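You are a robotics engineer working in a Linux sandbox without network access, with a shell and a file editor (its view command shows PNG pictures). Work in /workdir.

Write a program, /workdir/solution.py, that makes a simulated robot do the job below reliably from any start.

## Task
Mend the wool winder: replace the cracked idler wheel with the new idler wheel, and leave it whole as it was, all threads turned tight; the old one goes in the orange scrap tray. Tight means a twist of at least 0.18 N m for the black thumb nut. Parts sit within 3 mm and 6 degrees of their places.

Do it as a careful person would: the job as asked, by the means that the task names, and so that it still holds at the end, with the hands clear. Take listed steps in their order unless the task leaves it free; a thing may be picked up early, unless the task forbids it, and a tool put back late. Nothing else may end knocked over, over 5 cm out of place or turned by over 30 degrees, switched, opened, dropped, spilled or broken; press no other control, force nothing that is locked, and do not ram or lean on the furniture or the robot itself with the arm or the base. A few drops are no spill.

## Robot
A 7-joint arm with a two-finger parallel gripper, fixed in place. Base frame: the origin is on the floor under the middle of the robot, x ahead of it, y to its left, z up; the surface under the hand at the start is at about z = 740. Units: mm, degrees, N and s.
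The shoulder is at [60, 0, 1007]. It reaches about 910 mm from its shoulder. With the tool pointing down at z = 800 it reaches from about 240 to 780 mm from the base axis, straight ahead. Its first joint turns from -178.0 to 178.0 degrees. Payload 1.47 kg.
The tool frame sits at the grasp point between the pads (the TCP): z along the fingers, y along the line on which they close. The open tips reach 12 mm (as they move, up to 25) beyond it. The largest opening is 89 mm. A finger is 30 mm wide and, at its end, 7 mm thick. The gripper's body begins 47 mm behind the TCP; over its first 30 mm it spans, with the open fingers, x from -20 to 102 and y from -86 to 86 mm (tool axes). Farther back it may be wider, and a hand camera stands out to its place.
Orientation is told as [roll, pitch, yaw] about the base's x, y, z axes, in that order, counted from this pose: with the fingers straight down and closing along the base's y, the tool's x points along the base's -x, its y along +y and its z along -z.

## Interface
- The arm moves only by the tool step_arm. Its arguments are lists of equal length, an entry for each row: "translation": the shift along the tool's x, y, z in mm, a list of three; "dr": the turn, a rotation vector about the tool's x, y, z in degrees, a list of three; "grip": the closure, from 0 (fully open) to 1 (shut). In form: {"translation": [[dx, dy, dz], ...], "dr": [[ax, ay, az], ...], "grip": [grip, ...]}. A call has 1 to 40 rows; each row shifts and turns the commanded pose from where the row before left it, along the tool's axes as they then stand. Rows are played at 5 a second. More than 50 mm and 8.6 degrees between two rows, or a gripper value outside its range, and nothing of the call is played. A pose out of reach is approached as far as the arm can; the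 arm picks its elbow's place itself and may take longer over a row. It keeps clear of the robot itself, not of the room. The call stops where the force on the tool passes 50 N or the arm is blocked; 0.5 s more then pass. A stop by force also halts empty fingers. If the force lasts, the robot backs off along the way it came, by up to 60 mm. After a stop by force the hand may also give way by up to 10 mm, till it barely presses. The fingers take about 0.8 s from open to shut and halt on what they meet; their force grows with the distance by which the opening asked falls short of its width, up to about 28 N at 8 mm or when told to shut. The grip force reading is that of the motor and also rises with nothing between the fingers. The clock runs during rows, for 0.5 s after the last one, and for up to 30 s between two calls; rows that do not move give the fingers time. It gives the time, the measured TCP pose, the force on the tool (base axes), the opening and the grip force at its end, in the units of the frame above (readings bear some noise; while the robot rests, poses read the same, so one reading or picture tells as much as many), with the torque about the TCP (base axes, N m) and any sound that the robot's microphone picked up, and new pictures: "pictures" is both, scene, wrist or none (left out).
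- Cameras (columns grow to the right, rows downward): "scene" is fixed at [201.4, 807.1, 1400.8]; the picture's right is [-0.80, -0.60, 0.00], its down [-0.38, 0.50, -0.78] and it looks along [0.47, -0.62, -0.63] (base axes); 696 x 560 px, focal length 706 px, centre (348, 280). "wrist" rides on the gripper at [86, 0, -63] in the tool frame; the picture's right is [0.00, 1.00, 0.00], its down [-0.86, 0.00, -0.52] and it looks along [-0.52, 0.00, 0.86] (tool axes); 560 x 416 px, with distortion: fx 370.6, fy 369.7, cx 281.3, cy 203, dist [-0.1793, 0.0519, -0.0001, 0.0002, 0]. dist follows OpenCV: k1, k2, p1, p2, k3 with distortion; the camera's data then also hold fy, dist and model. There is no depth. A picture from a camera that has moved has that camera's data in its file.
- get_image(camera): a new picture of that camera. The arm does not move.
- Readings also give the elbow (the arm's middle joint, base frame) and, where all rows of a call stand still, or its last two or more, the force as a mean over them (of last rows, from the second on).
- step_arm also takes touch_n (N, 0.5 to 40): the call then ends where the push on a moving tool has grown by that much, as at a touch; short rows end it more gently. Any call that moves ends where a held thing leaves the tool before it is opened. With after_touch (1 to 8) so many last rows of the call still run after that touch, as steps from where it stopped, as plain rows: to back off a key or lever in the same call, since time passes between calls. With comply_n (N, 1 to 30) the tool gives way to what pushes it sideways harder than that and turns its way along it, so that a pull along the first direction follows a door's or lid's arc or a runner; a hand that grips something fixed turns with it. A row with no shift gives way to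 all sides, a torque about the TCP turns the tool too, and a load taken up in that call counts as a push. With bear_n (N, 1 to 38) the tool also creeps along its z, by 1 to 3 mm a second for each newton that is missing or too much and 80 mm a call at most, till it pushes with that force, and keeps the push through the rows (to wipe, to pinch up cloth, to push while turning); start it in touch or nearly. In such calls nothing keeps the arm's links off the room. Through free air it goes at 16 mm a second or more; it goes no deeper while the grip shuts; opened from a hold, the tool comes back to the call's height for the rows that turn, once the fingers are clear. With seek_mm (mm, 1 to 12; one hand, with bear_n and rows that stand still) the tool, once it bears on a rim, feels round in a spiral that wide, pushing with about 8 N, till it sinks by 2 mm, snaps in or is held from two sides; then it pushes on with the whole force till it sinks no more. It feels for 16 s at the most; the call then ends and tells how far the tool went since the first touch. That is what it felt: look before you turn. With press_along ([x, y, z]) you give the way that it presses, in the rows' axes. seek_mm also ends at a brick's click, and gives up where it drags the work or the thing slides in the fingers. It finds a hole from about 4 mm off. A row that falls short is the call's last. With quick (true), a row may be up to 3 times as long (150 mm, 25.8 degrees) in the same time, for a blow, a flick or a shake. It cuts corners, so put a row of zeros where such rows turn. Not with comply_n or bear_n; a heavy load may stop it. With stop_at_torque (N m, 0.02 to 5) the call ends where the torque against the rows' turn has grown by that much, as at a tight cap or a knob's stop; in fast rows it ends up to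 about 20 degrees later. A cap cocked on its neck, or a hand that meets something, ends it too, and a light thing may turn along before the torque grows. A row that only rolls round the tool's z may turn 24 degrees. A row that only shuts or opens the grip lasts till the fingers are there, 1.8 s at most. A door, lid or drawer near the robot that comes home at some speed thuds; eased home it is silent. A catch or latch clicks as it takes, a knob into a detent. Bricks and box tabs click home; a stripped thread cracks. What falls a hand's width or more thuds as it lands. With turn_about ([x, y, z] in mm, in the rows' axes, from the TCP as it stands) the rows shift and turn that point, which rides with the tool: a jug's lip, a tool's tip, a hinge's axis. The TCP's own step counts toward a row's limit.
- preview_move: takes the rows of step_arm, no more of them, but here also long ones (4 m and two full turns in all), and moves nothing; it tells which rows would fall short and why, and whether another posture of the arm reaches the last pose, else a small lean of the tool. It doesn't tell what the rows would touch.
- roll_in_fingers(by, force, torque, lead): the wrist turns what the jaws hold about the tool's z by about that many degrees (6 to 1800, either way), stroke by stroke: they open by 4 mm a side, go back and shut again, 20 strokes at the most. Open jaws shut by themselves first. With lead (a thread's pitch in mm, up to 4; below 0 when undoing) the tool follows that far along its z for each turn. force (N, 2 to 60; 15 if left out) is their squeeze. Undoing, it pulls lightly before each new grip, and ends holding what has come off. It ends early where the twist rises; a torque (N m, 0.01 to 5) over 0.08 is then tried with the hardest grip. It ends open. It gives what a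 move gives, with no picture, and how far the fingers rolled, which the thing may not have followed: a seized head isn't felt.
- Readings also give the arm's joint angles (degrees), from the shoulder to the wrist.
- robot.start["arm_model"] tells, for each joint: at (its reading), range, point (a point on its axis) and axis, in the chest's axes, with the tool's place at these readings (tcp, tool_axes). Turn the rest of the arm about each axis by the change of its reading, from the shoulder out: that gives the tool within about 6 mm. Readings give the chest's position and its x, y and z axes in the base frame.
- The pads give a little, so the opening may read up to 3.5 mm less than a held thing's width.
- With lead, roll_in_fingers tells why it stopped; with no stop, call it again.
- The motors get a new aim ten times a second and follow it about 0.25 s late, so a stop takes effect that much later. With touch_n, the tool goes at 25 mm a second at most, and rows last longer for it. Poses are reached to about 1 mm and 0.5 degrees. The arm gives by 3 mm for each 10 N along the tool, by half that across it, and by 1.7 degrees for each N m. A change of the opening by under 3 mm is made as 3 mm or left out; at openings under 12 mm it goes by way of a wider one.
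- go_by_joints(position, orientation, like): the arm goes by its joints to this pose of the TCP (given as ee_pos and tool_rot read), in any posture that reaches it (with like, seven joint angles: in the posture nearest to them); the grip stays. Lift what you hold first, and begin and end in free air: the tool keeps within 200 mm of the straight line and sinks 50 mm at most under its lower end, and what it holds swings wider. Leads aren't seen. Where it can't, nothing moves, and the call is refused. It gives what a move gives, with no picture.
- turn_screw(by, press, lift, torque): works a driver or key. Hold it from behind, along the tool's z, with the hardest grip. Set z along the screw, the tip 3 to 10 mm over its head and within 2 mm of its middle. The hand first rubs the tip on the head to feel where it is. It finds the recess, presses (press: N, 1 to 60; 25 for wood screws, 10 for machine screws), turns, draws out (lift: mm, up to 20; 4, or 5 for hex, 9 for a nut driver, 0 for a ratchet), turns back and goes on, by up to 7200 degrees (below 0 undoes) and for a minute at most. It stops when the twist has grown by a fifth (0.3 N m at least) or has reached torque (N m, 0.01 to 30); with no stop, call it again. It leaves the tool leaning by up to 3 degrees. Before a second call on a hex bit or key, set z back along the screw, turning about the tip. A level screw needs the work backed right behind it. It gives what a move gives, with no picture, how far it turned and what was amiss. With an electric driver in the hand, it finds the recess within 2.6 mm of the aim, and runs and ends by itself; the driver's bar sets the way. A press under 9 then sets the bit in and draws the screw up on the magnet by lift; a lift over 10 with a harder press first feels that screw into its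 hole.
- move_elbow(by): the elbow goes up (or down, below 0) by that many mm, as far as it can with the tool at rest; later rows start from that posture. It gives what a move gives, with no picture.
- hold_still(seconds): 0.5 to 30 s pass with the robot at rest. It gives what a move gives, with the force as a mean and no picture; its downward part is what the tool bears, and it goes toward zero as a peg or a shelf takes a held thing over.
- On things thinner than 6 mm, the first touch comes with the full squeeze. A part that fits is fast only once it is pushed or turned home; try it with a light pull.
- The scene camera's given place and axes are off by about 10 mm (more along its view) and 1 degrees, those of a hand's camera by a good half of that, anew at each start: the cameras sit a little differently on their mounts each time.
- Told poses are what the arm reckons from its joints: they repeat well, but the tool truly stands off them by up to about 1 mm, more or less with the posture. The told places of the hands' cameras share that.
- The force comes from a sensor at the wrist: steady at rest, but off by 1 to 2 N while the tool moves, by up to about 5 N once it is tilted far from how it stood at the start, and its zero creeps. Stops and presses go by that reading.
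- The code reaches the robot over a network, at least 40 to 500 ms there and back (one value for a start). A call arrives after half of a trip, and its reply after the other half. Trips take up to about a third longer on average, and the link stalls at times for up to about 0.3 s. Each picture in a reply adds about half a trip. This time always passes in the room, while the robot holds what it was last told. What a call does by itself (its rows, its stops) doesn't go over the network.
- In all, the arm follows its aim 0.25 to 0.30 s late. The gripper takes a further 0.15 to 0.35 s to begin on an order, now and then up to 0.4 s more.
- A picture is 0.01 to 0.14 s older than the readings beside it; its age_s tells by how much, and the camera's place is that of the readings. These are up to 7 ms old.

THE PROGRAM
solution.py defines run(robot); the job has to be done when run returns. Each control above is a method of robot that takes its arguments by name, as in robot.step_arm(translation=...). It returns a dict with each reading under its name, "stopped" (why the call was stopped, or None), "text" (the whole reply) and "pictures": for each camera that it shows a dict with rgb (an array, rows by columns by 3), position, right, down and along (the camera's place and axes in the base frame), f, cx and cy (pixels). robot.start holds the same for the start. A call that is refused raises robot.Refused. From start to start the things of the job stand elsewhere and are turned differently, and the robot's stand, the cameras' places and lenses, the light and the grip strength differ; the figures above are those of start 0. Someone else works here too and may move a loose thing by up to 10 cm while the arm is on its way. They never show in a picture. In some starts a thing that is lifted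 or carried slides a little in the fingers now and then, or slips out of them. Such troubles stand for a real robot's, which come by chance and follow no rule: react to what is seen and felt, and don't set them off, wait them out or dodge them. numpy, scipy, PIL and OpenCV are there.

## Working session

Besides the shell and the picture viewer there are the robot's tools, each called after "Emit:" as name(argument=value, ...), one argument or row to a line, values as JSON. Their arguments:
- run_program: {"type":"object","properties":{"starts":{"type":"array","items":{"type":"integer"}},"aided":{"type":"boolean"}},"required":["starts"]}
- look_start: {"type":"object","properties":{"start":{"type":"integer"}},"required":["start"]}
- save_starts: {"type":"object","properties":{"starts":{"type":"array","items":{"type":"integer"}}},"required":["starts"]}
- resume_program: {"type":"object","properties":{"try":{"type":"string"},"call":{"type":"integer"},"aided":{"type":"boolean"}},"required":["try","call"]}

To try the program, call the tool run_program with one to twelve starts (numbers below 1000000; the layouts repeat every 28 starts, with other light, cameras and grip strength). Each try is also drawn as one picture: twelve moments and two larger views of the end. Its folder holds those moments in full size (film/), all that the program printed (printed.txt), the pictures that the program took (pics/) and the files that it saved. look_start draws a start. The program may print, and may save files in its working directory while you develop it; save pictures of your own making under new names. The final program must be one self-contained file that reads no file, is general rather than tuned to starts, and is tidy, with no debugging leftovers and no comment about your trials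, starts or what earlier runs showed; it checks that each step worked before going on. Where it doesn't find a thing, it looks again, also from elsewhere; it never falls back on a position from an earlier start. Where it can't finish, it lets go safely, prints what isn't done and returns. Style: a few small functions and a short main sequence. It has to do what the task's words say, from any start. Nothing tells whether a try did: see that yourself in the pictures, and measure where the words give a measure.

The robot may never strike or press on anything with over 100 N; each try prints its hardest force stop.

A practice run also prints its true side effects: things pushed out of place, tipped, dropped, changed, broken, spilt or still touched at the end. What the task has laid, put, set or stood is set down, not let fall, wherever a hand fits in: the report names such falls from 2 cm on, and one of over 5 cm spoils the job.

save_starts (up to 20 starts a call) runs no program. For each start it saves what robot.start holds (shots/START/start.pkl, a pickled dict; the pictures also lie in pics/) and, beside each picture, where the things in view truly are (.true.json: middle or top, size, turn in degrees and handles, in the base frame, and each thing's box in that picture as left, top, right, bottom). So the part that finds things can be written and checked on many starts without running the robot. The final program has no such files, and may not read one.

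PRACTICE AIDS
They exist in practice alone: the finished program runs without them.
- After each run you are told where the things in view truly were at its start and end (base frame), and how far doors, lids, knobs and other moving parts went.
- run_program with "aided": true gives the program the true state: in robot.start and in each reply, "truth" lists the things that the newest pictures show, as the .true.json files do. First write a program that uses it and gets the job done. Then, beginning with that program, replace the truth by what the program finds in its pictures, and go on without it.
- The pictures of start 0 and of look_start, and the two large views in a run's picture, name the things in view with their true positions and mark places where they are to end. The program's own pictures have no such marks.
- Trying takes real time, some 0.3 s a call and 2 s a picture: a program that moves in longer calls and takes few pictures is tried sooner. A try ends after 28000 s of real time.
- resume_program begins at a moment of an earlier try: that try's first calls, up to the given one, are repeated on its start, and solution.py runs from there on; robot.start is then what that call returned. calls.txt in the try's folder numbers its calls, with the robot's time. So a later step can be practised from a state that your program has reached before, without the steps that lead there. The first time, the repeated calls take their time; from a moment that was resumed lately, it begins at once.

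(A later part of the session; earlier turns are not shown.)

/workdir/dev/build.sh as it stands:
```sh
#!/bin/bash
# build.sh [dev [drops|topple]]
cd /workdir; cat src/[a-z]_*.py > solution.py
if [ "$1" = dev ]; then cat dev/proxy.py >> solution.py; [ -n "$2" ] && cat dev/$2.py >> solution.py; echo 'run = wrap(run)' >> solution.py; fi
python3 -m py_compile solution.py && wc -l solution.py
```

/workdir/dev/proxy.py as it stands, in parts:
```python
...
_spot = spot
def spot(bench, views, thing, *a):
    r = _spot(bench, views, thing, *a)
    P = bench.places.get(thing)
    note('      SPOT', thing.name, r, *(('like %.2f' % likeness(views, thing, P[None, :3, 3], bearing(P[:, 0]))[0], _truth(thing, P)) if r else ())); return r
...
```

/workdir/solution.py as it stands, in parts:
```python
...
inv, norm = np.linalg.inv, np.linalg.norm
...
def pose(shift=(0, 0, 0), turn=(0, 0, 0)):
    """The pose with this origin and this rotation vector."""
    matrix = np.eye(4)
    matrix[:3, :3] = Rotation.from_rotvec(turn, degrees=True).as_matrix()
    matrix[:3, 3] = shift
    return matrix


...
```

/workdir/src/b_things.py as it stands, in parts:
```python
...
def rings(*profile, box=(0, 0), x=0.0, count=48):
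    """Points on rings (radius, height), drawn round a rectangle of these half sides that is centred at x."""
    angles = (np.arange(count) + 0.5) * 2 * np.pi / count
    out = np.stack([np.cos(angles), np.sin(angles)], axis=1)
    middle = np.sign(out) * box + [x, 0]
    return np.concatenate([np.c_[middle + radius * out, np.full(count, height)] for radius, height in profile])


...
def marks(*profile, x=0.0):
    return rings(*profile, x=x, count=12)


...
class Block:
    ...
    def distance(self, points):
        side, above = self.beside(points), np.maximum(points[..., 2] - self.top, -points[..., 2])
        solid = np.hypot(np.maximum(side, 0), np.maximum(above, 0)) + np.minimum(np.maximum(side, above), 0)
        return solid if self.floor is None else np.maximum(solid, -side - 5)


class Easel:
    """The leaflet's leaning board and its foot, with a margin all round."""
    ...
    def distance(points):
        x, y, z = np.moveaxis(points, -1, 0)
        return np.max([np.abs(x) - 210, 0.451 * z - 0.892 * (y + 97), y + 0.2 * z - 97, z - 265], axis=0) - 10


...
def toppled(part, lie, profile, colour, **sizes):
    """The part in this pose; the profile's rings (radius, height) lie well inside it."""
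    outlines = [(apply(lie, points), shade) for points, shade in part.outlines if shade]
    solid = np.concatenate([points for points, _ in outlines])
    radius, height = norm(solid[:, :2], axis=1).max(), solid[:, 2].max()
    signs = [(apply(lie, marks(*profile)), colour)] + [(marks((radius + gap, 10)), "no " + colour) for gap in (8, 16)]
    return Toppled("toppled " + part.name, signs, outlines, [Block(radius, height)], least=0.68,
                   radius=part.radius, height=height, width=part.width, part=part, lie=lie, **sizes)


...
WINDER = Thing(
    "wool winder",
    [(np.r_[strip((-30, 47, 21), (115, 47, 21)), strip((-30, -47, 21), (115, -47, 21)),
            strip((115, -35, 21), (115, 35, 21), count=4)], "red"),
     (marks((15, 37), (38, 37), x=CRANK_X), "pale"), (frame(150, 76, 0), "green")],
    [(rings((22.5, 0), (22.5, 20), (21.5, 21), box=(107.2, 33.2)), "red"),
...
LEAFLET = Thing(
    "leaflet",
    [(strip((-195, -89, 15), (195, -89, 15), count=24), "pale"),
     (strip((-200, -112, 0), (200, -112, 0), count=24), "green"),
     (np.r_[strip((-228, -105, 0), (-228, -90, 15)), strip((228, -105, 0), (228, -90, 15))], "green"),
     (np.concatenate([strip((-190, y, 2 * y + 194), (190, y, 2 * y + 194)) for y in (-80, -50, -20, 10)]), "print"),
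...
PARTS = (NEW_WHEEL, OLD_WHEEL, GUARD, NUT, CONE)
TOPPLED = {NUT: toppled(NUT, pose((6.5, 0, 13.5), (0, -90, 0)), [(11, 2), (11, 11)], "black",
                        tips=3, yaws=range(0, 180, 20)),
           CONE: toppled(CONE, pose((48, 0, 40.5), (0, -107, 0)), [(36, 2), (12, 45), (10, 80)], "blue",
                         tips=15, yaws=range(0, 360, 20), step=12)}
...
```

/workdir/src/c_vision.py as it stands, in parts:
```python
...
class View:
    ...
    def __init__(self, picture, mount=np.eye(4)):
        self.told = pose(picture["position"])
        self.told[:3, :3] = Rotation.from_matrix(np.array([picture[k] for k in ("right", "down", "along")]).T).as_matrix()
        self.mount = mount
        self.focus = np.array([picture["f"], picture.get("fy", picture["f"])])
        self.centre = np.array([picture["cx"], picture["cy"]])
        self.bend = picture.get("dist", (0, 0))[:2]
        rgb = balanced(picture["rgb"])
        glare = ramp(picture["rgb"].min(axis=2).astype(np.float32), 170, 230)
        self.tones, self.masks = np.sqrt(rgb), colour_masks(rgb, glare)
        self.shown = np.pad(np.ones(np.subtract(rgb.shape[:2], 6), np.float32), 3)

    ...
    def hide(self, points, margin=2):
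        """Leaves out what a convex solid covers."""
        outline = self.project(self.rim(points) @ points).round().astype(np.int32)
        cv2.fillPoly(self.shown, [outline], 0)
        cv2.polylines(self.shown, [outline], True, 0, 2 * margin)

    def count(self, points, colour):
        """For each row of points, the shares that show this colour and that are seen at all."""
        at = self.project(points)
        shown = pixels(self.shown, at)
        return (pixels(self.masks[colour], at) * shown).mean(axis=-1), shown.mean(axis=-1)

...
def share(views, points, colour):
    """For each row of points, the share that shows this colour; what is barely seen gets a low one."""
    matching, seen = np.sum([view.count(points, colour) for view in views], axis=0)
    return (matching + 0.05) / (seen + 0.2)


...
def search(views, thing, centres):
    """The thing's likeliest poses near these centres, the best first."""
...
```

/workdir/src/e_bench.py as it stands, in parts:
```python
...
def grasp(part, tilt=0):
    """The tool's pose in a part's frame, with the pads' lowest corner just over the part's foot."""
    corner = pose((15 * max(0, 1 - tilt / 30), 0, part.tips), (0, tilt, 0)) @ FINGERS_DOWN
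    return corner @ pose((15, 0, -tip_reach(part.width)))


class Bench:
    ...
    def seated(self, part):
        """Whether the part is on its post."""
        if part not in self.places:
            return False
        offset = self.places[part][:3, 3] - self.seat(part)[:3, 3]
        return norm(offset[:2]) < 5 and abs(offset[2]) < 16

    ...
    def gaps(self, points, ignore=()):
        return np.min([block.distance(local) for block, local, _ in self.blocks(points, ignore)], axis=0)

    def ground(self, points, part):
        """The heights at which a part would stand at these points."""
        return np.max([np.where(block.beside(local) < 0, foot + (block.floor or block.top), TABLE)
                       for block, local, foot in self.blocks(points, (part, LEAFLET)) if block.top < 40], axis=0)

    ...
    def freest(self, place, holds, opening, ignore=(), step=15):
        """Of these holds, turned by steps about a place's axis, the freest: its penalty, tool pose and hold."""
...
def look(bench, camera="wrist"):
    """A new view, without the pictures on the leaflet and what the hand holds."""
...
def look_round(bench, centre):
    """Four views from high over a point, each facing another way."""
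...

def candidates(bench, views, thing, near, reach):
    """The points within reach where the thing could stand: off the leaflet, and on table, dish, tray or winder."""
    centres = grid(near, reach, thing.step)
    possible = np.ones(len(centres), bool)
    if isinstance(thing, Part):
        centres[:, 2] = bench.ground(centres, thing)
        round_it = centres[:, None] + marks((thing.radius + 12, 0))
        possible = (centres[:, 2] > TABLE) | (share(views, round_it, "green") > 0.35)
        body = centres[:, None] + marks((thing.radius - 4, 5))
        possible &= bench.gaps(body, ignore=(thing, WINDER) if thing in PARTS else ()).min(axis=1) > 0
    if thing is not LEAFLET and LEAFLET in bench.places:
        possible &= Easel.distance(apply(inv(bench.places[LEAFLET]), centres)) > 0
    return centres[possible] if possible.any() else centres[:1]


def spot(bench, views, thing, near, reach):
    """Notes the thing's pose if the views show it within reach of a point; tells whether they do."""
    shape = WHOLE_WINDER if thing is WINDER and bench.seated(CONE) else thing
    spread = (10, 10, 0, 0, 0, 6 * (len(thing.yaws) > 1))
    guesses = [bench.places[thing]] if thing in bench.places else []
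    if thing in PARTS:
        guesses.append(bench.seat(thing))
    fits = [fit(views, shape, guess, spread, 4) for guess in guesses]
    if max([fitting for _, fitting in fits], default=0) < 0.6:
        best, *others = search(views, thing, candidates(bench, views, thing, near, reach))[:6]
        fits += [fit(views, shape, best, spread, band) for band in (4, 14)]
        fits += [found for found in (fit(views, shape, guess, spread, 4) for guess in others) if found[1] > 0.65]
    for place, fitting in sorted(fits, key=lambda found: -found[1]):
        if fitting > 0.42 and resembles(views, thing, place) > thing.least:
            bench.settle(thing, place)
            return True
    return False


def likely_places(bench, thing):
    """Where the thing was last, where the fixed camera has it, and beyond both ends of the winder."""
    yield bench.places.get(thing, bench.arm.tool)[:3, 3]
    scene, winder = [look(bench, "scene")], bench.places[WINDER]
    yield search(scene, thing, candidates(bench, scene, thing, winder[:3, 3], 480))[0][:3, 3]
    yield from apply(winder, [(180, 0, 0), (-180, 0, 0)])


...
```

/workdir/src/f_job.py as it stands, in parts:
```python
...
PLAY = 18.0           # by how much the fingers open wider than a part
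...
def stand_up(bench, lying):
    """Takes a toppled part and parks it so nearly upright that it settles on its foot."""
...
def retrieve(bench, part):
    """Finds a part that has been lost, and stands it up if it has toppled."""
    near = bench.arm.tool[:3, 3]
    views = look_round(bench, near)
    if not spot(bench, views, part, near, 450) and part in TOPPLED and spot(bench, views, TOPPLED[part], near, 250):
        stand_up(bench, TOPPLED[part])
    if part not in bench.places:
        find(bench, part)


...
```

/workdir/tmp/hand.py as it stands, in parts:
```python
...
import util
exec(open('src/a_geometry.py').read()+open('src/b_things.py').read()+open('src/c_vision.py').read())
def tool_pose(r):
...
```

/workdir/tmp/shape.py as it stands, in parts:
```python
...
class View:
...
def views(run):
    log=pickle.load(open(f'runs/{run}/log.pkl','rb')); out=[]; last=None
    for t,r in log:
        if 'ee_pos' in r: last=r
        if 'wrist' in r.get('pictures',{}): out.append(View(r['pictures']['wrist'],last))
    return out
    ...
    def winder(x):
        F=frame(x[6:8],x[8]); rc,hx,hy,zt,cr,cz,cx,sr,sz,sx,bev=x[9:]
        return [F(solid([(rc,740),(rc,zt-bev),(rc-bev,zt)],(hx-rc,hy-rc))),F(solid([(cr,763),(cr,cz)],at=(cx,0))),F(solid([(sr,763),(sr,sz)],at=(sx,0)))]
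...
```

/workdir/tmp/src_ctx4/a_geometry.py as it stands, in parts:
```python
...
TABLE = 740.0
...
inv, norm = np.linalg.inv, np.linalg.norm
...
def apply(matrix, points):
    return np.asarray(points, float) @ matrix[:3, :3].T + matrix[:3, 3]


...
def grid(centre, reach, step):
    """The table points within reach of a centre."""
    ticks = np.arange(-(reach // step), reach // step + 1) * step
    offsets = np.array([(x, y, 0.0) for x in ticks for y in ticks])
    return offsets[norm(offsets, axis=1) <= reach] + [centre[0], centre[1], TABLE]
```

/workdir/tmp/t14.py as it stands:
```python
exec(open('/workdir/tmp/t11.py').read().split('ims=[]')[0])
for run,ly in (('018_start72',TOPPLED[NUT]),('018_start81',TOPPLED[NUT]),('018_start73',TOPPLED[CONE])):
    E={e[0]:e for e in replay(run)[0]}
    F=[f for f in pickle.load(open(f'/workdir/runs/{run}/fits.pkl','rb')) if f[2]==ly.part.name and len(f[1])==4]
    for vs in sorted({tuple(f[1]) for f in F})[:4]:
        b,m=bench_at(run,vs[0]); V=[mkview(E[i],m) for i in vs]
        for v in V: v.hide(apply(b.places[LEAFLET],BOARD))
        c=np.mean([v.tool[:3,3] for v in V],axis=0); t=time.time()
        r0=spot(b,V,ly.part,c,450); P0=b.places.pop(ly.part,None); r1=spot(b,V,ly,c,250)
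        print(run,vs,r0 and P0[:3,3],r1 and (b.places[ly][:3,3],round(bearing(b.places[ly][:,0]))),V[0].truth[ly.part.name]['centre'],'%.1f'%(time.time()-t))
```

View /workdir/tmp/a.png

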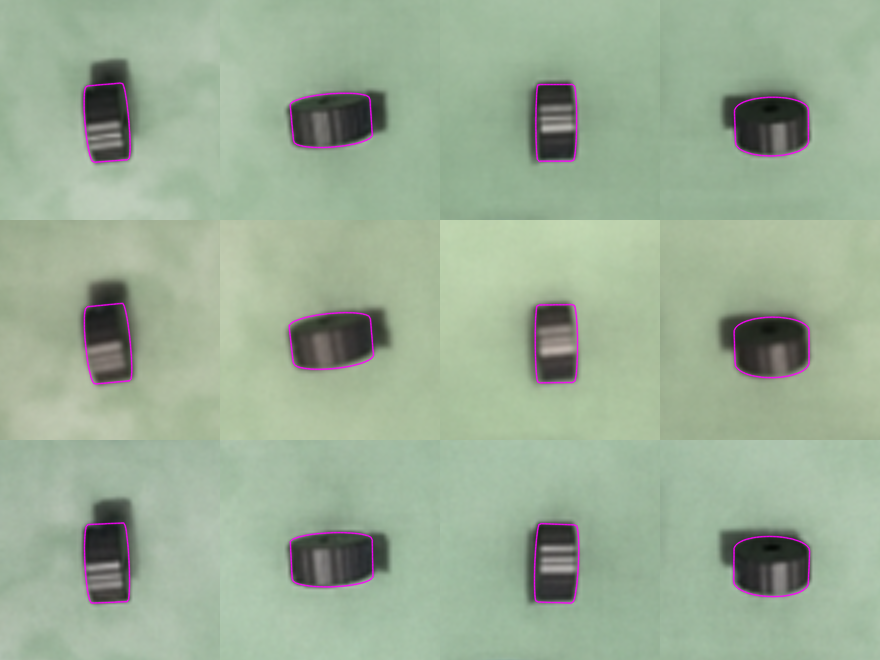

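```bash
cd /workdir && python3 - <<'E'
def sub(f, a, b):
    s=open(f).read(); assert s.count(a)==1,(f,a,s.count(a)); open(f,'w').write(s.replace(a,b))
B,C,E,F='src/b_things.py','src/c_vision.py','src/e_bench.py','src/f_job.py'
s=open(E).read(); i=s.index('def candidates'); j=s.index('def spot(')
open(E,'w').write(s[:i]+'''def standing_room(bench, views, thing, near, reach):
    """The points within reach where the thing could stand: off the leaflet, and on table, dish, tray or winder."""
    centres = grid(near, reach, thing.step)
    possible = np.ones(len(centres), bool)
    if isinstance(thing, Part):
        centres[:, 2] = bench.ground(centres, thing)
        round_it, body = (centres[:, None] + marks(ring) for ring in ((thing.radius + 12, 0), (thing.radius - 4, 5)))
        possible = (centres[:, 2] > TABLE) | (share(views, round_it, "green") > 0.35)
        possible &= bench.gaps(body, ignore=(thing, WINDER) if thing in PARTS else ()).min(axis=1) > 0
    if thing is not LEAFLET and LEAFLET in bench.places:
        possible &= Easel.distance(apply(inv(bench.places[LEAFLET]), centres)) > 0
    return centres[possible] if possible.any() else centres[:1]


def candidates(bench, views, thing, near, reach):
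    """The thing's likeliest poses within reach. For a part, the other loose parts are left out of the views."""
    for view, other in product(views if isinstance(thing, Part) else [], PARTS):
        if other is not thing and other in bench.places and not bench.seated(other):
            view.hide(apply(bench.places[other], rings((other.width / 2, 0), (other.width / 2, other.height))))
    return search(views, thing, standing_room(bench, views, thing, near, reach))


'''+s[j:])
sub(E,"best, *others = search(views, thing, candidates(bench, views, thing, near, reach))[:6]","best, *others = candidates(bench, views, thing, near, reach)[:6]")
sub(E,"""    scene, winder = [look(bench, "scene")], bench.places[WINDER]
    yield search(scene, thing, candidates(bench, scene, thing, winder[:3, 3], 480))[0][:3, 3]
""","""    winder = bench.places[WINDER]
    yield candidates(bench, [look(bench, "scene")], thing, winder[:3, 3], 480)[0][:3, 3]
""")
sub(B,"least=0.68,","least=0.65,")
E
sed -i "s/(('018_start72',TOPPLED\[NUT\]),/(('019_start84',TOPPLED[NUT]),('019_start85',TOPPLED[NUT]),('019_start86',TOPPLED[NUT]),('018_start72',TOPPLED[NUT]),/; s/\[:4\]:/[:2]:/" tmp/t14.py; python3 tmp/t14.py
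```

```text
019_start84 (125, 127, 129, 131) False (array([559.2, 397.3, 740. ]), -2) [560.0, 397.0, 753.0] 2.6
019_start84 (133, 135, 137, 139) [557.3 396.7 740. ] (array([558.8, 396.9, 740. ]), -2) [560.0, 397.0, 753.0] 2.3
019_start85 (127, 129, 131, 133) False (array([535.7, 302.9, 740. ]), -7) [535.0, 303.0, 753.0] 2.2
019_start85 (135, 137, 139, 141) False (array([535.5, 303.2, 740. ]), -9) [535.0, 303.0, 753.0] 2.1
019_start86 (128, 130, 132, 134) False (array([557.2, 394.8, 740. ]), -4) [558.0, 396.0, 753.0] 2.1
019_start86 (136, 138, 140, 142) [655.5 417.6 777. ] (array([557.2, 394.9, 740. ]), -3) [558.0, 396.0, 753.0] 2.1
018_start72 (86, 88, 90, 92) False (array([563. , 383.4, 740. ]), 138) [562.0, 384.0, 753.0] 2.2
018_start72 (95, 97, 99, 101) False (array([562.6, 383.3, 740. ]), 145) [562.0, 384.0, 753.0] 3.4
018_start81 (76, 78, 80, 82) False (array([605.9, 302.5, 761. ]), 9) [606.0, 303.0, 775.0] 2.6
018_start81 (85, 87, 89, 91) False (array([606.1, 302.4, 761. ]), 9) [606.0, 303.0, 775.0] 3.4
018_start73 (63, 65, 67, 69) False (array([578.5, 186. , 740. ]), 28) [582.0, 189.0, 767.0] 2.0
018_start73 (72, 74, 76, 78) False (array([578.5, 186.1, 740. ]), 28) [582.0, 189.0, 767.0] 2.7
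```

```bash
cd /workdir && python3 - <<'E'
def sub(f, a, b):
    s=open(f).read(); assert s.count(a)==1,(f,a,s.count(a)); open(f,'w').write(s.replace(a,b))
B,C,E,F='src/b_things.py','src/c_vision.py','src/e_bench.py','src/f_job.py'
sub(E,"def spot(bench, views, thing, near, reach):","def spot(bench, views, thing, near, reach, least_fit=0.42):")
sub(E,"if fitting > 0.42 and resembles","if fitting > least_fit and resembles")
sub(F,"""    near = bench.arm.tool[:3, 3]
    views = look_round(bench, near)
    if not spot(bench, views, part, near, 450) and part in TOPPLED and spot(bench, views, TOPPLED[part], near, 250):
        stand_up(bench, TOPPLED[part])
""","""    near, lying = bench.arm.tool[:3, 3], TOPPLED.get(part)
    views = look_round(bench, near)
    if not spot(bench, views, part, near, 450, least_fit=0.6) and lying and spot(bench, views, lying, near, 250):
        stand_up(bench, lying)
""")
sub('dev/proxy.py',"def spot(bench, views, thing, *a):\n    r = _spot(bench, views, thing, *a)","def spot(bench, views, thing, *a, **k):\n    r = _spot(bench, views, thing, *a, **k)")
E
sed -i 's/r0=spot(b,V,ly.part,c,450)/r0=spot(b,V,ly.part,c,450,0.6)/' tmp/t14.py; python3 tmp/t14.py | cut -c1-110; dev/build.sh; python3 -m pyflakes solution.py 2>&1 | head; awk 'length>120' solution.py | head; grep -n "truth\|debug\|pickle\|open(" solution.py
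```

```text
019_start84 (125, 127, 129, 131) False (array([559.2, 397.3, 740. ]), -2) [560.0, 397.0, 753.0] 2.5
019_start84 (133, 135, 137, 139) False (array([558.8, 396.9, 740. ]), -2) [560.0, 397.0, 753.0] 2.5
019_start85 (127, 129, 131, 133) False (array([535.7, 302.9, 740. ]), -7) [535.0, 303.0, 753.0] 2.4
019_start85 (135, 137, 139, 141) False (array([535.5, 303.2, 740. ]), -9) [535.0, 303.0, 753.0] 2.3
019_start86 (128, 130, 132, 134) False (array([557.2, 394.8, 740. ]), -4) [558.0, 396.0, 753.0] 2.3
019_start86 (136, 138, 140, 142) False (array([557.2, 394.9, 740. ]), -3) [558.0, 396.0, 753.0] 2.1
018_start72 (86, 88, 90, 92) False (array([563. , 383.4, 740. ]), 138) [562.0, 384.0, 753.0] 2.1
018_start72 (95, 97, 99, 101) False (array([562.6, 383.3, 740. ]), 145) [562.0, 384.0, 753.0] 2.3
018_start81 (76, 78, 80, 82) False (array([605.9, 302.5, 761. ]), 9) [606.0, 303.0, 775.0] 2.4
018_start81 (85, 87, 89, 91) False (array([606.1, 302.4, 761. ]), 9) [606.0, 303.0, 775.0] 2.5
018_start73 (63, 65, 67, 69) False (array([578.5, 186. , 740. ]), 28) [582.0, 189.0, 767.0] 2.0
018_start73 (72, 74, 76, 78) False (array([578.5, 186.1, 740. ]), 28) [582.0, 189.0, 767.0] 1.9
1158 solution.py
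python3.13: No module named pyflakes
        self.told[:3, :3] = Rotation.from_matrix(np.array([picture[k] for k in ("right", "down", "along")]).T).as_matrix()
        reach = min(reach, 0.3 * np.ptp(rim, axis=0).max()) * self.focus[0] / norm(rim - self.told[:3, 3], axis=1).mean()
                cost += sum(500 * (tool[:, 1] @ snag[:, 1]) ** 2 for snag in self.snags if norm(tool[:, 3] - snag[:, 3]) < 20)
            options = [bench.freest(pose(spots[index]), [hold], part.width + PLAY) for hold in (bench.hold, grasp(part))]
```

```bash
cd /workdir && python3 - <<'E'
def sub(f, a, b):
    s=open(f).read(); assert s.count(a)==1,(f,a,s.count(a)); open(f,'w').write(s.replace(a,b))
B,C,E,F='src/b_things.py','src/c_vision.py','src/e_bench.py','src/f_job.py'
sub(C,"""        self.told = pose(picture["position"])
        self.told[:3, :3] = Rotation.from_matrix(np.array([picture[k] for k in ("right", "down", "along")]).T).as_matrix()
        self.mount = mount
""","""        axes = Rotation.from_matrix(np.array([picture[axis] for axis in ("right", "down", "along")]).T)
        self.told, self.mount = pose(picture["position"], axes.as_rotvec(degrees=True)), mount
""")
sub(C,"""        reach = min(reach, 0.3 * np.ptp(rim, axis=0).max()) * self.focus[0] / norm(rim - self.told[:3, 3], axis=1).mean()
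        reach = max(round(reach), 2)
""","""        scale = self.focus[0] / norm(rim - self.told[:3, 3], axis=1).mean()
        reach = max(round(scale * min(reach, 0.3 * np.ptp(rim, axis=0).max())), 2)
""")
sub(E,"""                cost += sum(500 * (tool[:, 1] @ snag[:, 1]) ** 2 for snag in self.snags if norm(tool[:, 3] - snag[:, 3]) < 20)
""","""                cost += sum(500 * (tool.T @ snag)[1, 1] ** 2 for snag in self.snags if norm((tool - snag)[:, 3]) < 20)
""")
sub(F,"""            options = [bench.freest(pose(spots[index]), [hold], part.width + PLAY) for hold in (bench.hold, grasp(part))]
""","""            options = [bench.freest(pose(spots[index]), [hold], part.width + PLAY)
                       for hold in (bench.hold, grasp(part))]
""")
E
dev/build.sh; awk 'length>120' solution.py; cp solution.py tmp/final_v1.py
```

```text
1158 solution.py
```

Emit:
run_program(
  starts=[112,116,120,123,126,127,130,131,132,134,135,138],
)

```text
start 112: the program ran to its end; ended at 874 s after 273 calls; force stops 0; side effects: none; picture: runs/020_start112/film.png
truly, at the start (base frame, mm): wool winder base middle [675.0, 313.0, 791.0], turned -97.0 degrees; crank wheel middle [684.0, 387.0, 784.0], turned -97.0 degrees; cone spindle middle [670.0, 265.0, 795.0], turned -97.0 degrees; new idler wheel middle [632.0, 583.0, 751.0], turned -91.0 degrees; wheel guard middle [675.0, 313.0, 782.0], turned -97.0 degrees; blue winding cone middle [670.0, 265.0, 850.0], turned -97.0 degrees; black thumb nut middle [675.0, 313.0, 793.0], turned -97.0 degrees; cracked idler wheel middle [675.0, 313.0, 770.0], turned -97.0 degrees; orange scrap tray inside top [642.0, 62.0, 744.0], turned -99.0 degrees
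truly, at the end (base frame, mm): wool winder base middle [675.0, 313.0, 791.0], turned -97.0 degrees; crank wheel middle [685.0, 387.0, 784.0], turned -97.0 degrees; cone spindle middle [670.0, 265.0, 795.0], turned -97.0 degrees; new idler wheel middle [676.0, 313.0, 770.0], turned -53.0 degrees; wheel guard middle [676.0, 313.0, 782.0], turned -97.0 degrees; blue winding cone middle [670.0, 265.0, 850.0], turned -97.0 degrees; black thumb nut middle [675.0, 313.0, 793.0], turned -106.0 degrees; cracked idler wheel middle [641.0, 61.0, 751.0], turned 171.0 degrees; orange scrap tray inside top [642.0, 62.0, 744.0], turned -99.0 degrees; winder leaflet middle [868.0, 374.0, 873.0], turned -88.0 degrees; orange scrap tray middle [642.0, 62.0, 755.0], turned -99.0 degrees

start 116: the program ran to its end; ended at 864 s after 281 calls; force stops 0; side effects: none; picture: runs/020_start116/film.png
truly, at the start (base frame, mm): wool winder base middle [690.0, 312.0, 791.0], turned -71.0 degrees; crank wheel middle [666.0, 383.0, 784.0], turned -71.0 degrees; cone spindle middle [706.0, 266.0, 795.0], turned -71.0 degrees; new idler wheel middle [632.0, 562.0, 751.0], turned -73.0 degrees; wheel guard middle [690.0, 312.0, 782.0], turned -71.0 degrees; blue winding cone middle [706.0, 266.0, 850.0], turned -71.0 degrees; black thumb nut middle [690.0, 312.0, 793.0], turned -71.0 degrees; cracked idler wheel middle [690.0, 312.0, 770.0], turned -71.0 degrees; orange scrap tray inside top [674.0, 61.0, 744.0], turned -115.0 degrees
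truly, at the end (base frame, mm): wool winder base middle [690.0, 312.0, 791.0], turned -71.0 degrees; crank wheel middle [666.0, 382.0, 784.0], turned -71.0 degrees; cone spindle middle [706.0, 266.0, 795.0], turned -71.0 degrees; new idler wheel middle [690.0, 312.0, 770.0], turned -24.0 degrees; wheel guard middle [691.0, 313.0, 782.0], turned -74.0 degrees; blue winding cone middle [706.0, 266.0, 850.0], turned -71.0 degrees; black thumb nut middle [690.0, 312.0, 793.0], turned -92.0 degrees; cracked idler wheel middle [675.0, 61.0, 751.0], turned -25.0 degrees; orange scrap tray inside top [674.0, 61.0, 744.0], turned -115.0 degrees; winder leaflet middle [916.0, 303.0, 873.0], turned -95.0 degrees; orange scrap tray middle [674.0, 61.0, 755.0], turned -115.0 degrees; white spares dish middle [632.0, 562.0, 744.0], turned -73.0 degrees

start 120: the program ran to its end; ended at 852 s after 272 calls; force stops 0; side effects: none; picture: runs/020_start120/film.png
truly, at the start (base frame, mm): wool winder base middle [707.0, 247.0, 791.0], turned -110.0 degrees; crank wheel middle [732.0, 317.0, 784.0], turned -110.0 degrees; cone spindle middle [691.0, 201.0, 795.0], turned -110.0 degrees; new idler wheel middle [673.0, 506.0, 751.0], turned -58.0 degrees; wheel guard middle [707.0, 247.0, 782.0], turned -110.0 degrees; blue winding cone middle [691.0, 201.0, 850.0], turned -110.0 degrees; black thumb nut middle [707.0, 247.0, 793.0], turned -110.0 degrees; cracked idler wheel middle [707.0, 247.0, 770.0], turned -110.0 degrees; orange scrap tray inside top [685.0, -38.0, 744.0], turned -61.0 degrees
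truly, at the end (base frame, mm): wool winder base middle [707.0, 247.0, 791.0], turned -110.0 degrees; crank wheel middle [732.0, 317.0, 784.0], turned -110.0 degrees; cone spindle middle [691.0, 201.0, 795.0], turned -110.0 degrees; new idler wheel middle [707.0, 247.0, 770.0], turned -63.0 degrees; wheel guard middle [708.0, 247.0, 782.0], turned 44.0 degrees; blue winding cone middle [691.0, 201.0, 850.0], turned -110.0 degrees; black thumb nut middle [707.0, 247.0, 793.0], turned -121.0 degrees; cracked idler wheel middle [685.0, -38.0, 751.0], turned -151.0 degrees; orange scrap tray inside top [685.0, -38.0, 744.0], turned -61.0 degrees; winder leaflet middle [931.0, 248.0, 873.0], turned -90.0 degrees; orange scrap tray middle [685.0, -38.0, 755.0], turned -61.0 degrees; white spares dish middle [672.0, 506.0, 744.0], turned -58.0 degrees

start 123: the program ran to its end; ended at 857 s after 264 calls; force stops 0; side effects: none; picture: runs/020_start123/film.png
truly, at the start (base frame, mm): wool winder base middle [538.0, 158.0, 791.0], turned 104.0 degrees; crank wheel middle [556.0, 85.0, 784.0], turned 104.0 degrees; cone spindle middle [526.0, 205.0, 795.0], turned 104.0 degrees; new idler wheel middle [622.0, -98.0, 751.0], turned 118.0 degrees; wheel guard middle [538.0, 158.0, 782.0], turned 104.0 degrees; blue winding cone middle [526.0, 205.0, 850.0], turned 104.0 degrees; black thumb nut middle [538.0, 158.0, 793.0], turned 104.0 degrees; cracked idler wheel middle [538.0, 158.0, 770.0], turned 104.0 degrees; orange scrap tray inside top [568.0, 448.0, 744.0], turned 113.0 degrees; winder leaflet middle [337.0, 298.0, 873.0], turned 91.0 degrees; orange scrap tray middle [568.0, 448.0, 755.0], turned 113.0 degrees
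truly, at the end (base frame, mm): wool winder base middle [538.0, 158.0, 791.0], turned 104.0 degrees; crank wheel middle [556.0, 85.0, 784.0], turned 104.0 degrees; cone spindle middle [526.0, 205.0, 795.0], turned 106.0 degrees; new idler wheel middle [538.0, 158.0, 770.0], turned 56.0 degrees; wheel guard middle [537.0, 157.0, 782.0], turned 53.0 degrees; blue winding cone middle [526.0, 205.0, 850.0], turned 89.0 degrees; black thumb nut middle [538.0, 158.0, 793.0], turned -170.0 degrees; cracked idler wheel middle [567.0, 450.0, 751.0], turned -157.0 degrees; orange scrap tray inside top [568.0, 448.0, 744.0], turned 113.0 degrees; winder leaflet middle [337.0, 298.0, 873.0], turned 91.0 degrees; orange scrap tray middle [568.0, 448.0, 755.0], turned 113.0 degrees

start 126: the program ran to its end; ended at 920 s after 284 calls; force stops 0; side effects: none; picture: runs/020_start126/film.png
truly, at the start (base frame, mm): wool winder base middle [608.0, 290.0, 791.0], turned 142.0 degrees; crank wheel middle [667.0, 245.0, 784.0], turned 142.0 degrees; cone spindle middle [570.0, 320.0, 795.0], turned 142.0 degrees; new idler wheel middle [817.0, 158.0, 751.0], turned 105.0 degrees; wheel guard middle [608.0, 290.0, 782.0], turned 142.0 degrees; blue winding cone middle [570.0, 320.0, 850.0], turned 142.0 degrees; black thumb nut middle [608.0, 290.0, 793.0], turned 142.0 degrees; cracked idler wheel middle [608.0, 290.0, 770.0], turned 142.0 degrees; orange scrap tray inside top [417.0, 562.0, 744.0], turned 133.0 degrees; winder leaflet middle [471.0, 152.0, 873.0], turned 136.0 degrees
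truly, at the end (base frame, mm): wool winder base middle [608.0, 290.0, 791.0], turned 142.0 degrees; crank wheel middle [667.0, 244.0, 784.0], turned 142.0 degrees; cone spindle middle [570.0, 320.0, 795.0], turned 141.0 degrees; new idler wheel middle [607.0, 290.0, 770.0], turned 83.0 degrees; wheel guard middle [609.0, 291.0, 782.0], turned 136.0 degrees; blue winding cone middle [570.0, 321.0, 850.0], turned 142.0 degrees; black thumb nut middle [608.0, 290.0, 793.0], turned 129.0 degrees; cracked idler wheel middle [417.0, 561.0, 751.0], turned -137.0 degrees; orange scrap tray inside top [418.0, 562.0, 744.0], turned 133.0 degrees; winder leaflet middle [471.0, 151.0, 873.0], turned 136.0 degrees; orange scrap tray middle [418.0, 562.0, 755.0], turned 133.0 degrees; white spares dish middle [817.0, 157.0, 744.0], turned 105.0 degrees

start 127: the program ran to its end; ended at 914 s after 300 calls; force stops 0; side effects: none; picture: runs/020_start127/film.png
truly, at the start (base frame, mm): wool winder base middle [507.0, 396.0, 791.0], turned 155.0 degrees; crank wheel middle [575.0, 364.0, 784.0], turned 155.0 degrees; cone spindle middle [463.0, 416.0, 795.0], turned 155.0 degrees; new idler wheel middle [777.0, 209.0, 751.0], turned 116.0 degrees; wheel guard middle [507.0, 396.0, 782.0], turned 155.0 degrees; blue winding cone middle [463.0, 416.0, 850.0], turned 155.0 degrees; black thumb nut middle [507.0, 396.0, 793.0], turned 155.0 degrees; cracked idler wheel middle [507.0, 396.0, 770.0], turned 155.0 degrees; orange scrap tray inside top [348.0, 572.0, 744.0], turned 120.0 degrees; winder leaflet middle [378.0, 217.0, 873.0], turned 136.0 degrees
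truly, at the end (base frame, mm): wool winder base middle [507.0, 395.0, 791.0], turned 155.0 degrees; crank wheel middle [575.0, 364.0, 784.0], turned 155.0 degrees; cone spindle middle [463.0, 416.0, 795.0], turned 156.0 degrees; new idler wheel middle [507.0, 396.0, 770.0], turned 106.0 degrees; wheel guard middle [507.0, 394.0, 782.0], turned -51.0 degrees; blue winding cone middle [463.0, 416.0, 850.0], turned 156.0 degrees; black thumb nut middle [507.0, 395.0, 793.0], turned 124.0 degrees; cracked idler wheel middle [348.0, 572.0, 751.0], turned -148.0 degrees; orange scrap tray inside top [348.0, 572.0, 744.0], turned 120.0 degrees; winder leaflet middle [378.0, 217.0, 873.0], turned 136.0 degrees; orange scrap tray middle [348.0, 572.0, 755.0], turned 120.0 degrees
wheel guard: it has slipped out of the fingers

start 130: the program ran to its end; ended at 864 s after 260 calls; force stops 0; side effects: none; picture: runs/020_start130/film.png
truly, at the start (base frame, mm): wool winder base middle [440.0, -492.0, 791.0], turned 59.0 degrees; crank wheel middle [401.0, -555.0, 784.0], turned 59.0 degrees; cone spindle middle [465.0, -451.0, 795.0], turned 59.0 degrees; new idler wheel middle [257.0, -659.0, 751.0], turned 40.0 degrees; wheel guard middle [440.0, -492.0, 782.0], turned 59.0 degrees; blue winding cone middle [465.0, -451.0, 850.0], turned 59.0 degrees; black thumb nut middle [440.0, -492.0, 793.0], turned 59.0 degrees; cracked idler wheel middle [440.0, -492.0, 770.0], turned 59.0 degrees; orange scrap tray inside top [659.0, -263.0, 744.0], turned 69.0 degrees; winder leaflet middle [284.0, -307.0, 873.0], turned 45.0 degrees
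truly, at the end (base frame, mm): wool winder base middle [440.0, -492.0, 791.0], turned 59.0 degrees; crank wheel middle [401.0, -555.0, 784.0], turned 59.0 degrees; cone spindle middle [465.0, -451.0, 795.0], turned 58.0 degrees; new idler wheel middle [440.0, -492.0, 770.0], turned 99.0 degrees; wheel guard middle [440.0, -492.0, 782.0], turned 63.0 degrees; blue winding cone middle [465.0, -451.0, 850.0], turned 58.0 degrees; black thumb nut middle [440.0, -492.0, 793.0], turned 64.0 degrees; cracked idler wheel middle [659.0, -263.0, 751.0], turned 159.0 degrees; orange scrap tray inside top [659.0, -263.0, 744.0], turned 69.0 degrees; winder leaflet middle [284.0, -307.0, 873.0], turned 45.0 degrees; orange scrap tray middle [659.0, -263.0, 755.0], turned 69.0 degrees; white spares dish middle [256.0, -658.0, 744.0], turned 40.0 degrees

start 131: the program ran to its end; ended at 1038 s after 342 calls; force stops 0; side effects: none; picture: runs/020_start131/film.png
truly, at the start (base frame, mm): wool winder base middle [573.0, 328.0, 791.0], turned 120.0 degrees; crank wheel middle [610.0, 264.0, 784.0], turned 120.0 degrees; cone spindle middle [549.0, 370.0, 795.0], turned 120.0 degrees; new idler wheel middle [856.0, 240.0, 751.0], turned 117.0 degrees; wheel guard middle [573.0, 328.0, 782.0], turned 120.0 degrees; blue winding cone middle [549.0, 370.0, 850.0], turned 120.0 degrees; black thumb nut middle [573.0, 328.0, 793.0], turned 120.0 degrees; cracked idler wheel middle [573.0, 328.0, 770.0], turned 120.0 degrees; orange scrap tray inside top [415.0, 514.0, 744.0], turned 134.0 degrees; orange scrap tray middle [415.0, 514.0, 755.0], turned 134.0 degrees; winder leaflet middle [427.0, 173.0, 873.0], turned 136.0 degrees
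truly, at the end (base frame, mm): wool winder base middle [573.0, 328.0, 791.0], turned 120.0 degrees; crank wheel middle [610.0, 264.0, 784.0], turned 120.0 degrees; cone spindle middle [549.0, 370.0, 795.0], turned 119.0 degrees; new idler wheel middle [573.0, 328.0, 770.0], turned 58.0 degrees; wheel guard middle [572.0, 327.0, 782.0], turned -169.0 degrees; blue winding cone middle [549.0, 371.0, 850.0], turned 120.0 degrees; black thumb nut middle [573.0, 328.0, 793.0], turned 9.0 degrees; cracked idler wheel middle [415.0, 514.0, 751.0], turned -136.0 degrees; orange scrap tray inside top [415.0, 514.0, 744.0], turned 134.0 degrees; winder leaflet middle [427.0, 173.0, 873.0], turned 136.0 degrees; orange scrap tray middle [415.0, 514.0, 755.0], turned 134.0 degrees
black thumb nut: it was not between the fingers

start 132: the program ran to its end; ended at 853 s after 263 calls; force stops 0; side effects: none; picture: runs/020_start132/film.png
truly, at the start (base frame, mm): wool winder base middle [589.0, 145.0, 791.0], turned 84.0 degrees; crank wheel middle [580.0, 71.0, 784.0], turned 84.0 degrees; cone spindle middle [594.0, 194.0, 795.0], turned 84.0 degrees; new idler wheel middle [678.0, -126.0, 751.0], turned 88.0 degrees; wheel guard middle [589.0, 145.0, 782.0], turned 84.0 degrees; blue winding cone middle [594.0, 194.0, 850.0], turned 84.0 degrees; black thumb nut middle [589.0, 145.0, 793.0], turned 84.0 degrees; cracked idler wheel middle [589.0, 145.0, 770.0], turned 84.0 degrees; orange scrap tray inside top [617.0, 394.0, 744.0], turned 94.0 degrees; winder leaflet middle [406.0, 117.0, 873.0], turned 90.0 degrees
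truly, at the end (base frame, mm): wool winder base middle [588.0, 145.0, 791.0], turned 84.0 degrees; crank wheel middle [580.0, 71.0, 784.0], turned 84.0 degrees; cone spindle middle [594.0, 193.0, 795.0], turned 75.0 degrees; new idler wheel middle [588.0, 145.0, 770.0], turned 83.0 degrees; wheel guard middle [589.0, 145.0, 782.0], turned 83.0 degrees; blue winding cone middle [594.0, 193.0, 850.0], turned 84.0 degrees; black thumb nut middle [588.0, 145.0, 793.0], turned 166.0 degrees; cracked idler wheel middle [617.0, 394.0, 751.0], turned -176.0 degrees; orange scrap tray inside top [617.0, 394.0, 744.0], turned 94.0 degrees; winder leaflet middle [406.0, 117.0, 873.0], turned 90.0 degrees; orange scrap tray middle [617.0, 394.0, 755.0], turned 94.0 degrees

start 134: the program ran to its end; ended at 913 s after 278 calls; force stops 0; side effects: none; picture: runs/020_start134/film.png
truly, at the start (base frame, mm): wool winder base middle [600.0, 122.0, 791.0], turned 92.0 degrees; crank wheel middle [603.0, 47.0, 784.0], turned 92.0 degrees; cone spindle middle [598.0, 170.0, 795.0], turned 92.0 degrees; new idler wheel middle [639.0, -191.0, 751.0], turned 62.0 degrees; wheel guard middle [600.0, 122.0, 782.0], turned 92.0 degrees; blue winding cone middle [598.0, 170.0, 850.0], turned 92.0 degrees; black thumb nut middle [600.0, 122.0, 793.0], turned 92.0 degrees; cracked idler wheel middle [600.0, 122.0, 770.0], turned 92.0 degrees; orange scrap tray inside top [597.0, 399.0, 744.0], turned 104.0 degrees; winder leaflet middle [416.0, 70.0, 873.0], turned 90.0 degrees
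truly, at the end (base frame, mm): wool winder base middle [600.0, 122.0, 791.0], turned 92.0 degrees; crank wheel middle [603.0, 47.0, 784.0], turned 92.0 degrees; cone spindle middle [597.0, 170.0, 795.0], turned 92.0 degrees; new idler wheel middle [600.0, 122.0, 770.0], turned 5.0 degrees; wheel guard middle [600.0, 122.0, 782.0], turned -149.0 degrees; blue winding cone middle [597.0, 171.0, 850.0], turned 92.0 degrees; black thumb nut middle [600.0, 122.0, 793.0], turned -93.0 degrees; cracked idler wheel middle [594.0, 398.0, 751.0], turned -166.0 degrees; orange scrap tray inside top [597.0, 399.0, 744.0], turned 104.0 degrees; winder leaflet middle [416.0, 70.0, 873.0], turned 90.0 degrees; orange scrap tray middle [597.0, 399.0, 755.0], turned 104.0 degrees
black thumb nut: it was not between the fingers

start 135: the program ran to its end; ended at 882 s after 275 calls; force stops 0; side effects: none; picture: runs/020_start135/film.png
truly, at the start (base frame, mm): wool winder base middle [625.0, 21.0, 791.0], turned 104.0 degrees; crank wheel middle [643.0, -51.0, 784.0], turned 104.0 degrees; cone spindle middle [614.0, 68.0, 795.0], turned 104.0 degrees; new idler wheel middle [749.0, -212.0, 751.0], turned 124.0 degrees; wheel guard middle [625.0, 21.0, 782.0], turned 104.0 degrees; blue winding cone middle [614.0, 68.0, 850.0], turned 104.0 degrees; black thumb nut middle [625.0, 21.0, 793.0], turned 104.0 degrees; cracked idler wheel middle [625.0, 21.0, 770.0], turned 104.0 degrees; orange scrap tray inside top [653.0, 282.0, 744.0], turned 83.0 degrees; winder leaflet middle [420.0, -10.0, 873.0], turned 90.0 degrees; white spares dish middle [749.0, -212.0, 744.0], turned 124.0 degrees
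truly, at the end (base frame, mm): wool winder base middle [625.0, 21.0, 791.0], turned 104.0 degrees; crank wheel middle [643.0, -51.0, 784.0], turned 104.0 degrees; cone spindle middle [614.0, 68.0, 795.0], turned 105.0 degrees; new idler wheel middle [625.0, 21.0, 770.0], turned 62.0 degrees; wheel guard middle [625.0, 22.0, 782.0], turned 104.0 degrees; blue winding cone middle [614.0, 68.0, 850.0], turned 103.0 degrees; black thumb nut middle [625.0, 21.0, 793.0], turned 36.0 degrees; cracked idler wheel middle [652.0, 283.0, 751.0], turned 173.0 degrees; orange scrap tray inside top [653.0, 282.0, 744.0], turned 83.0 degrees; winder leaflet middle [420.0, -10.0, 873.0], turned 90.0 degrees; orange scrap tray middle [653.0, 282.0, 755.0], turned 83.0 degrees; white spares dish middle [750.0, -211.0, 744.0], turned 124.0 degrees

start 138: the program ran to its end; ended at 900 s after 287 calls; force stops 0; side effects: none; picture: runs/020_start138/film.png
truly, at the start (base frame, mm): wool winder base middle [669.0, 280.0, 791.0], turned -73.0 degrees; crank wheel middle [647.0, 351.0, 784.0], turned -73.0 degrees; cone spindle middle [683.0, 233.0, 795.0], turned -73.0 degrees; new idler wheel middle [624.0, 549.0, 751.0], turned -78.0 degrees; wheel guard middle [669.0, 280.0, 782.0], turned -73.0 degrees; blue winding cone middle [683.0, 233.0, 850.0], turned -73.0 degrees; black thumb nut middle [669.0, 280.0, 793.0], turned -73.0 degrees; cracked idler wheel middle [669.0, 280.0, 770.0], turned -73.0 degrees; orange scrap tray inside top [605.0, 29.0, 744.0], turned -80.0 degrees
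truly, at the end (base frame, mm): wool winder base middle [668.0, 279.0, 791.0], turned -73.0 degrees; crank wheel middle [647.0, 350.0, 784.0], turned -73.0 degrees; cone spindle middle [682.0, 233.0, 795.0], turned -74.0 degrees; new idler wheel middle [668.0, 279.0, 770.0], turned -31.0 degrees; wheel guard middle [668.0, 280.0, 782.0], turned -69.0 degrees; blue winding cone middle [683.0, 234.0, 850.0], turned -73.0 degrees; black thumb nut middle [668.0, 279.0, 793.0], turned -102.0 degrees; cracked idler wheel middle [604.0, 28.0, 751.0], turned -170.0 degrees; orange scrap tray inside top [605.0, 28.0, 744.0], turned -80.0 degrees; winder leaflet middle [887.0, 335.0, 873.0], turned -90.0 degrees; orange scrap tray middle [605.0, 28.0, 755.0], turned -80.0 degrees
```

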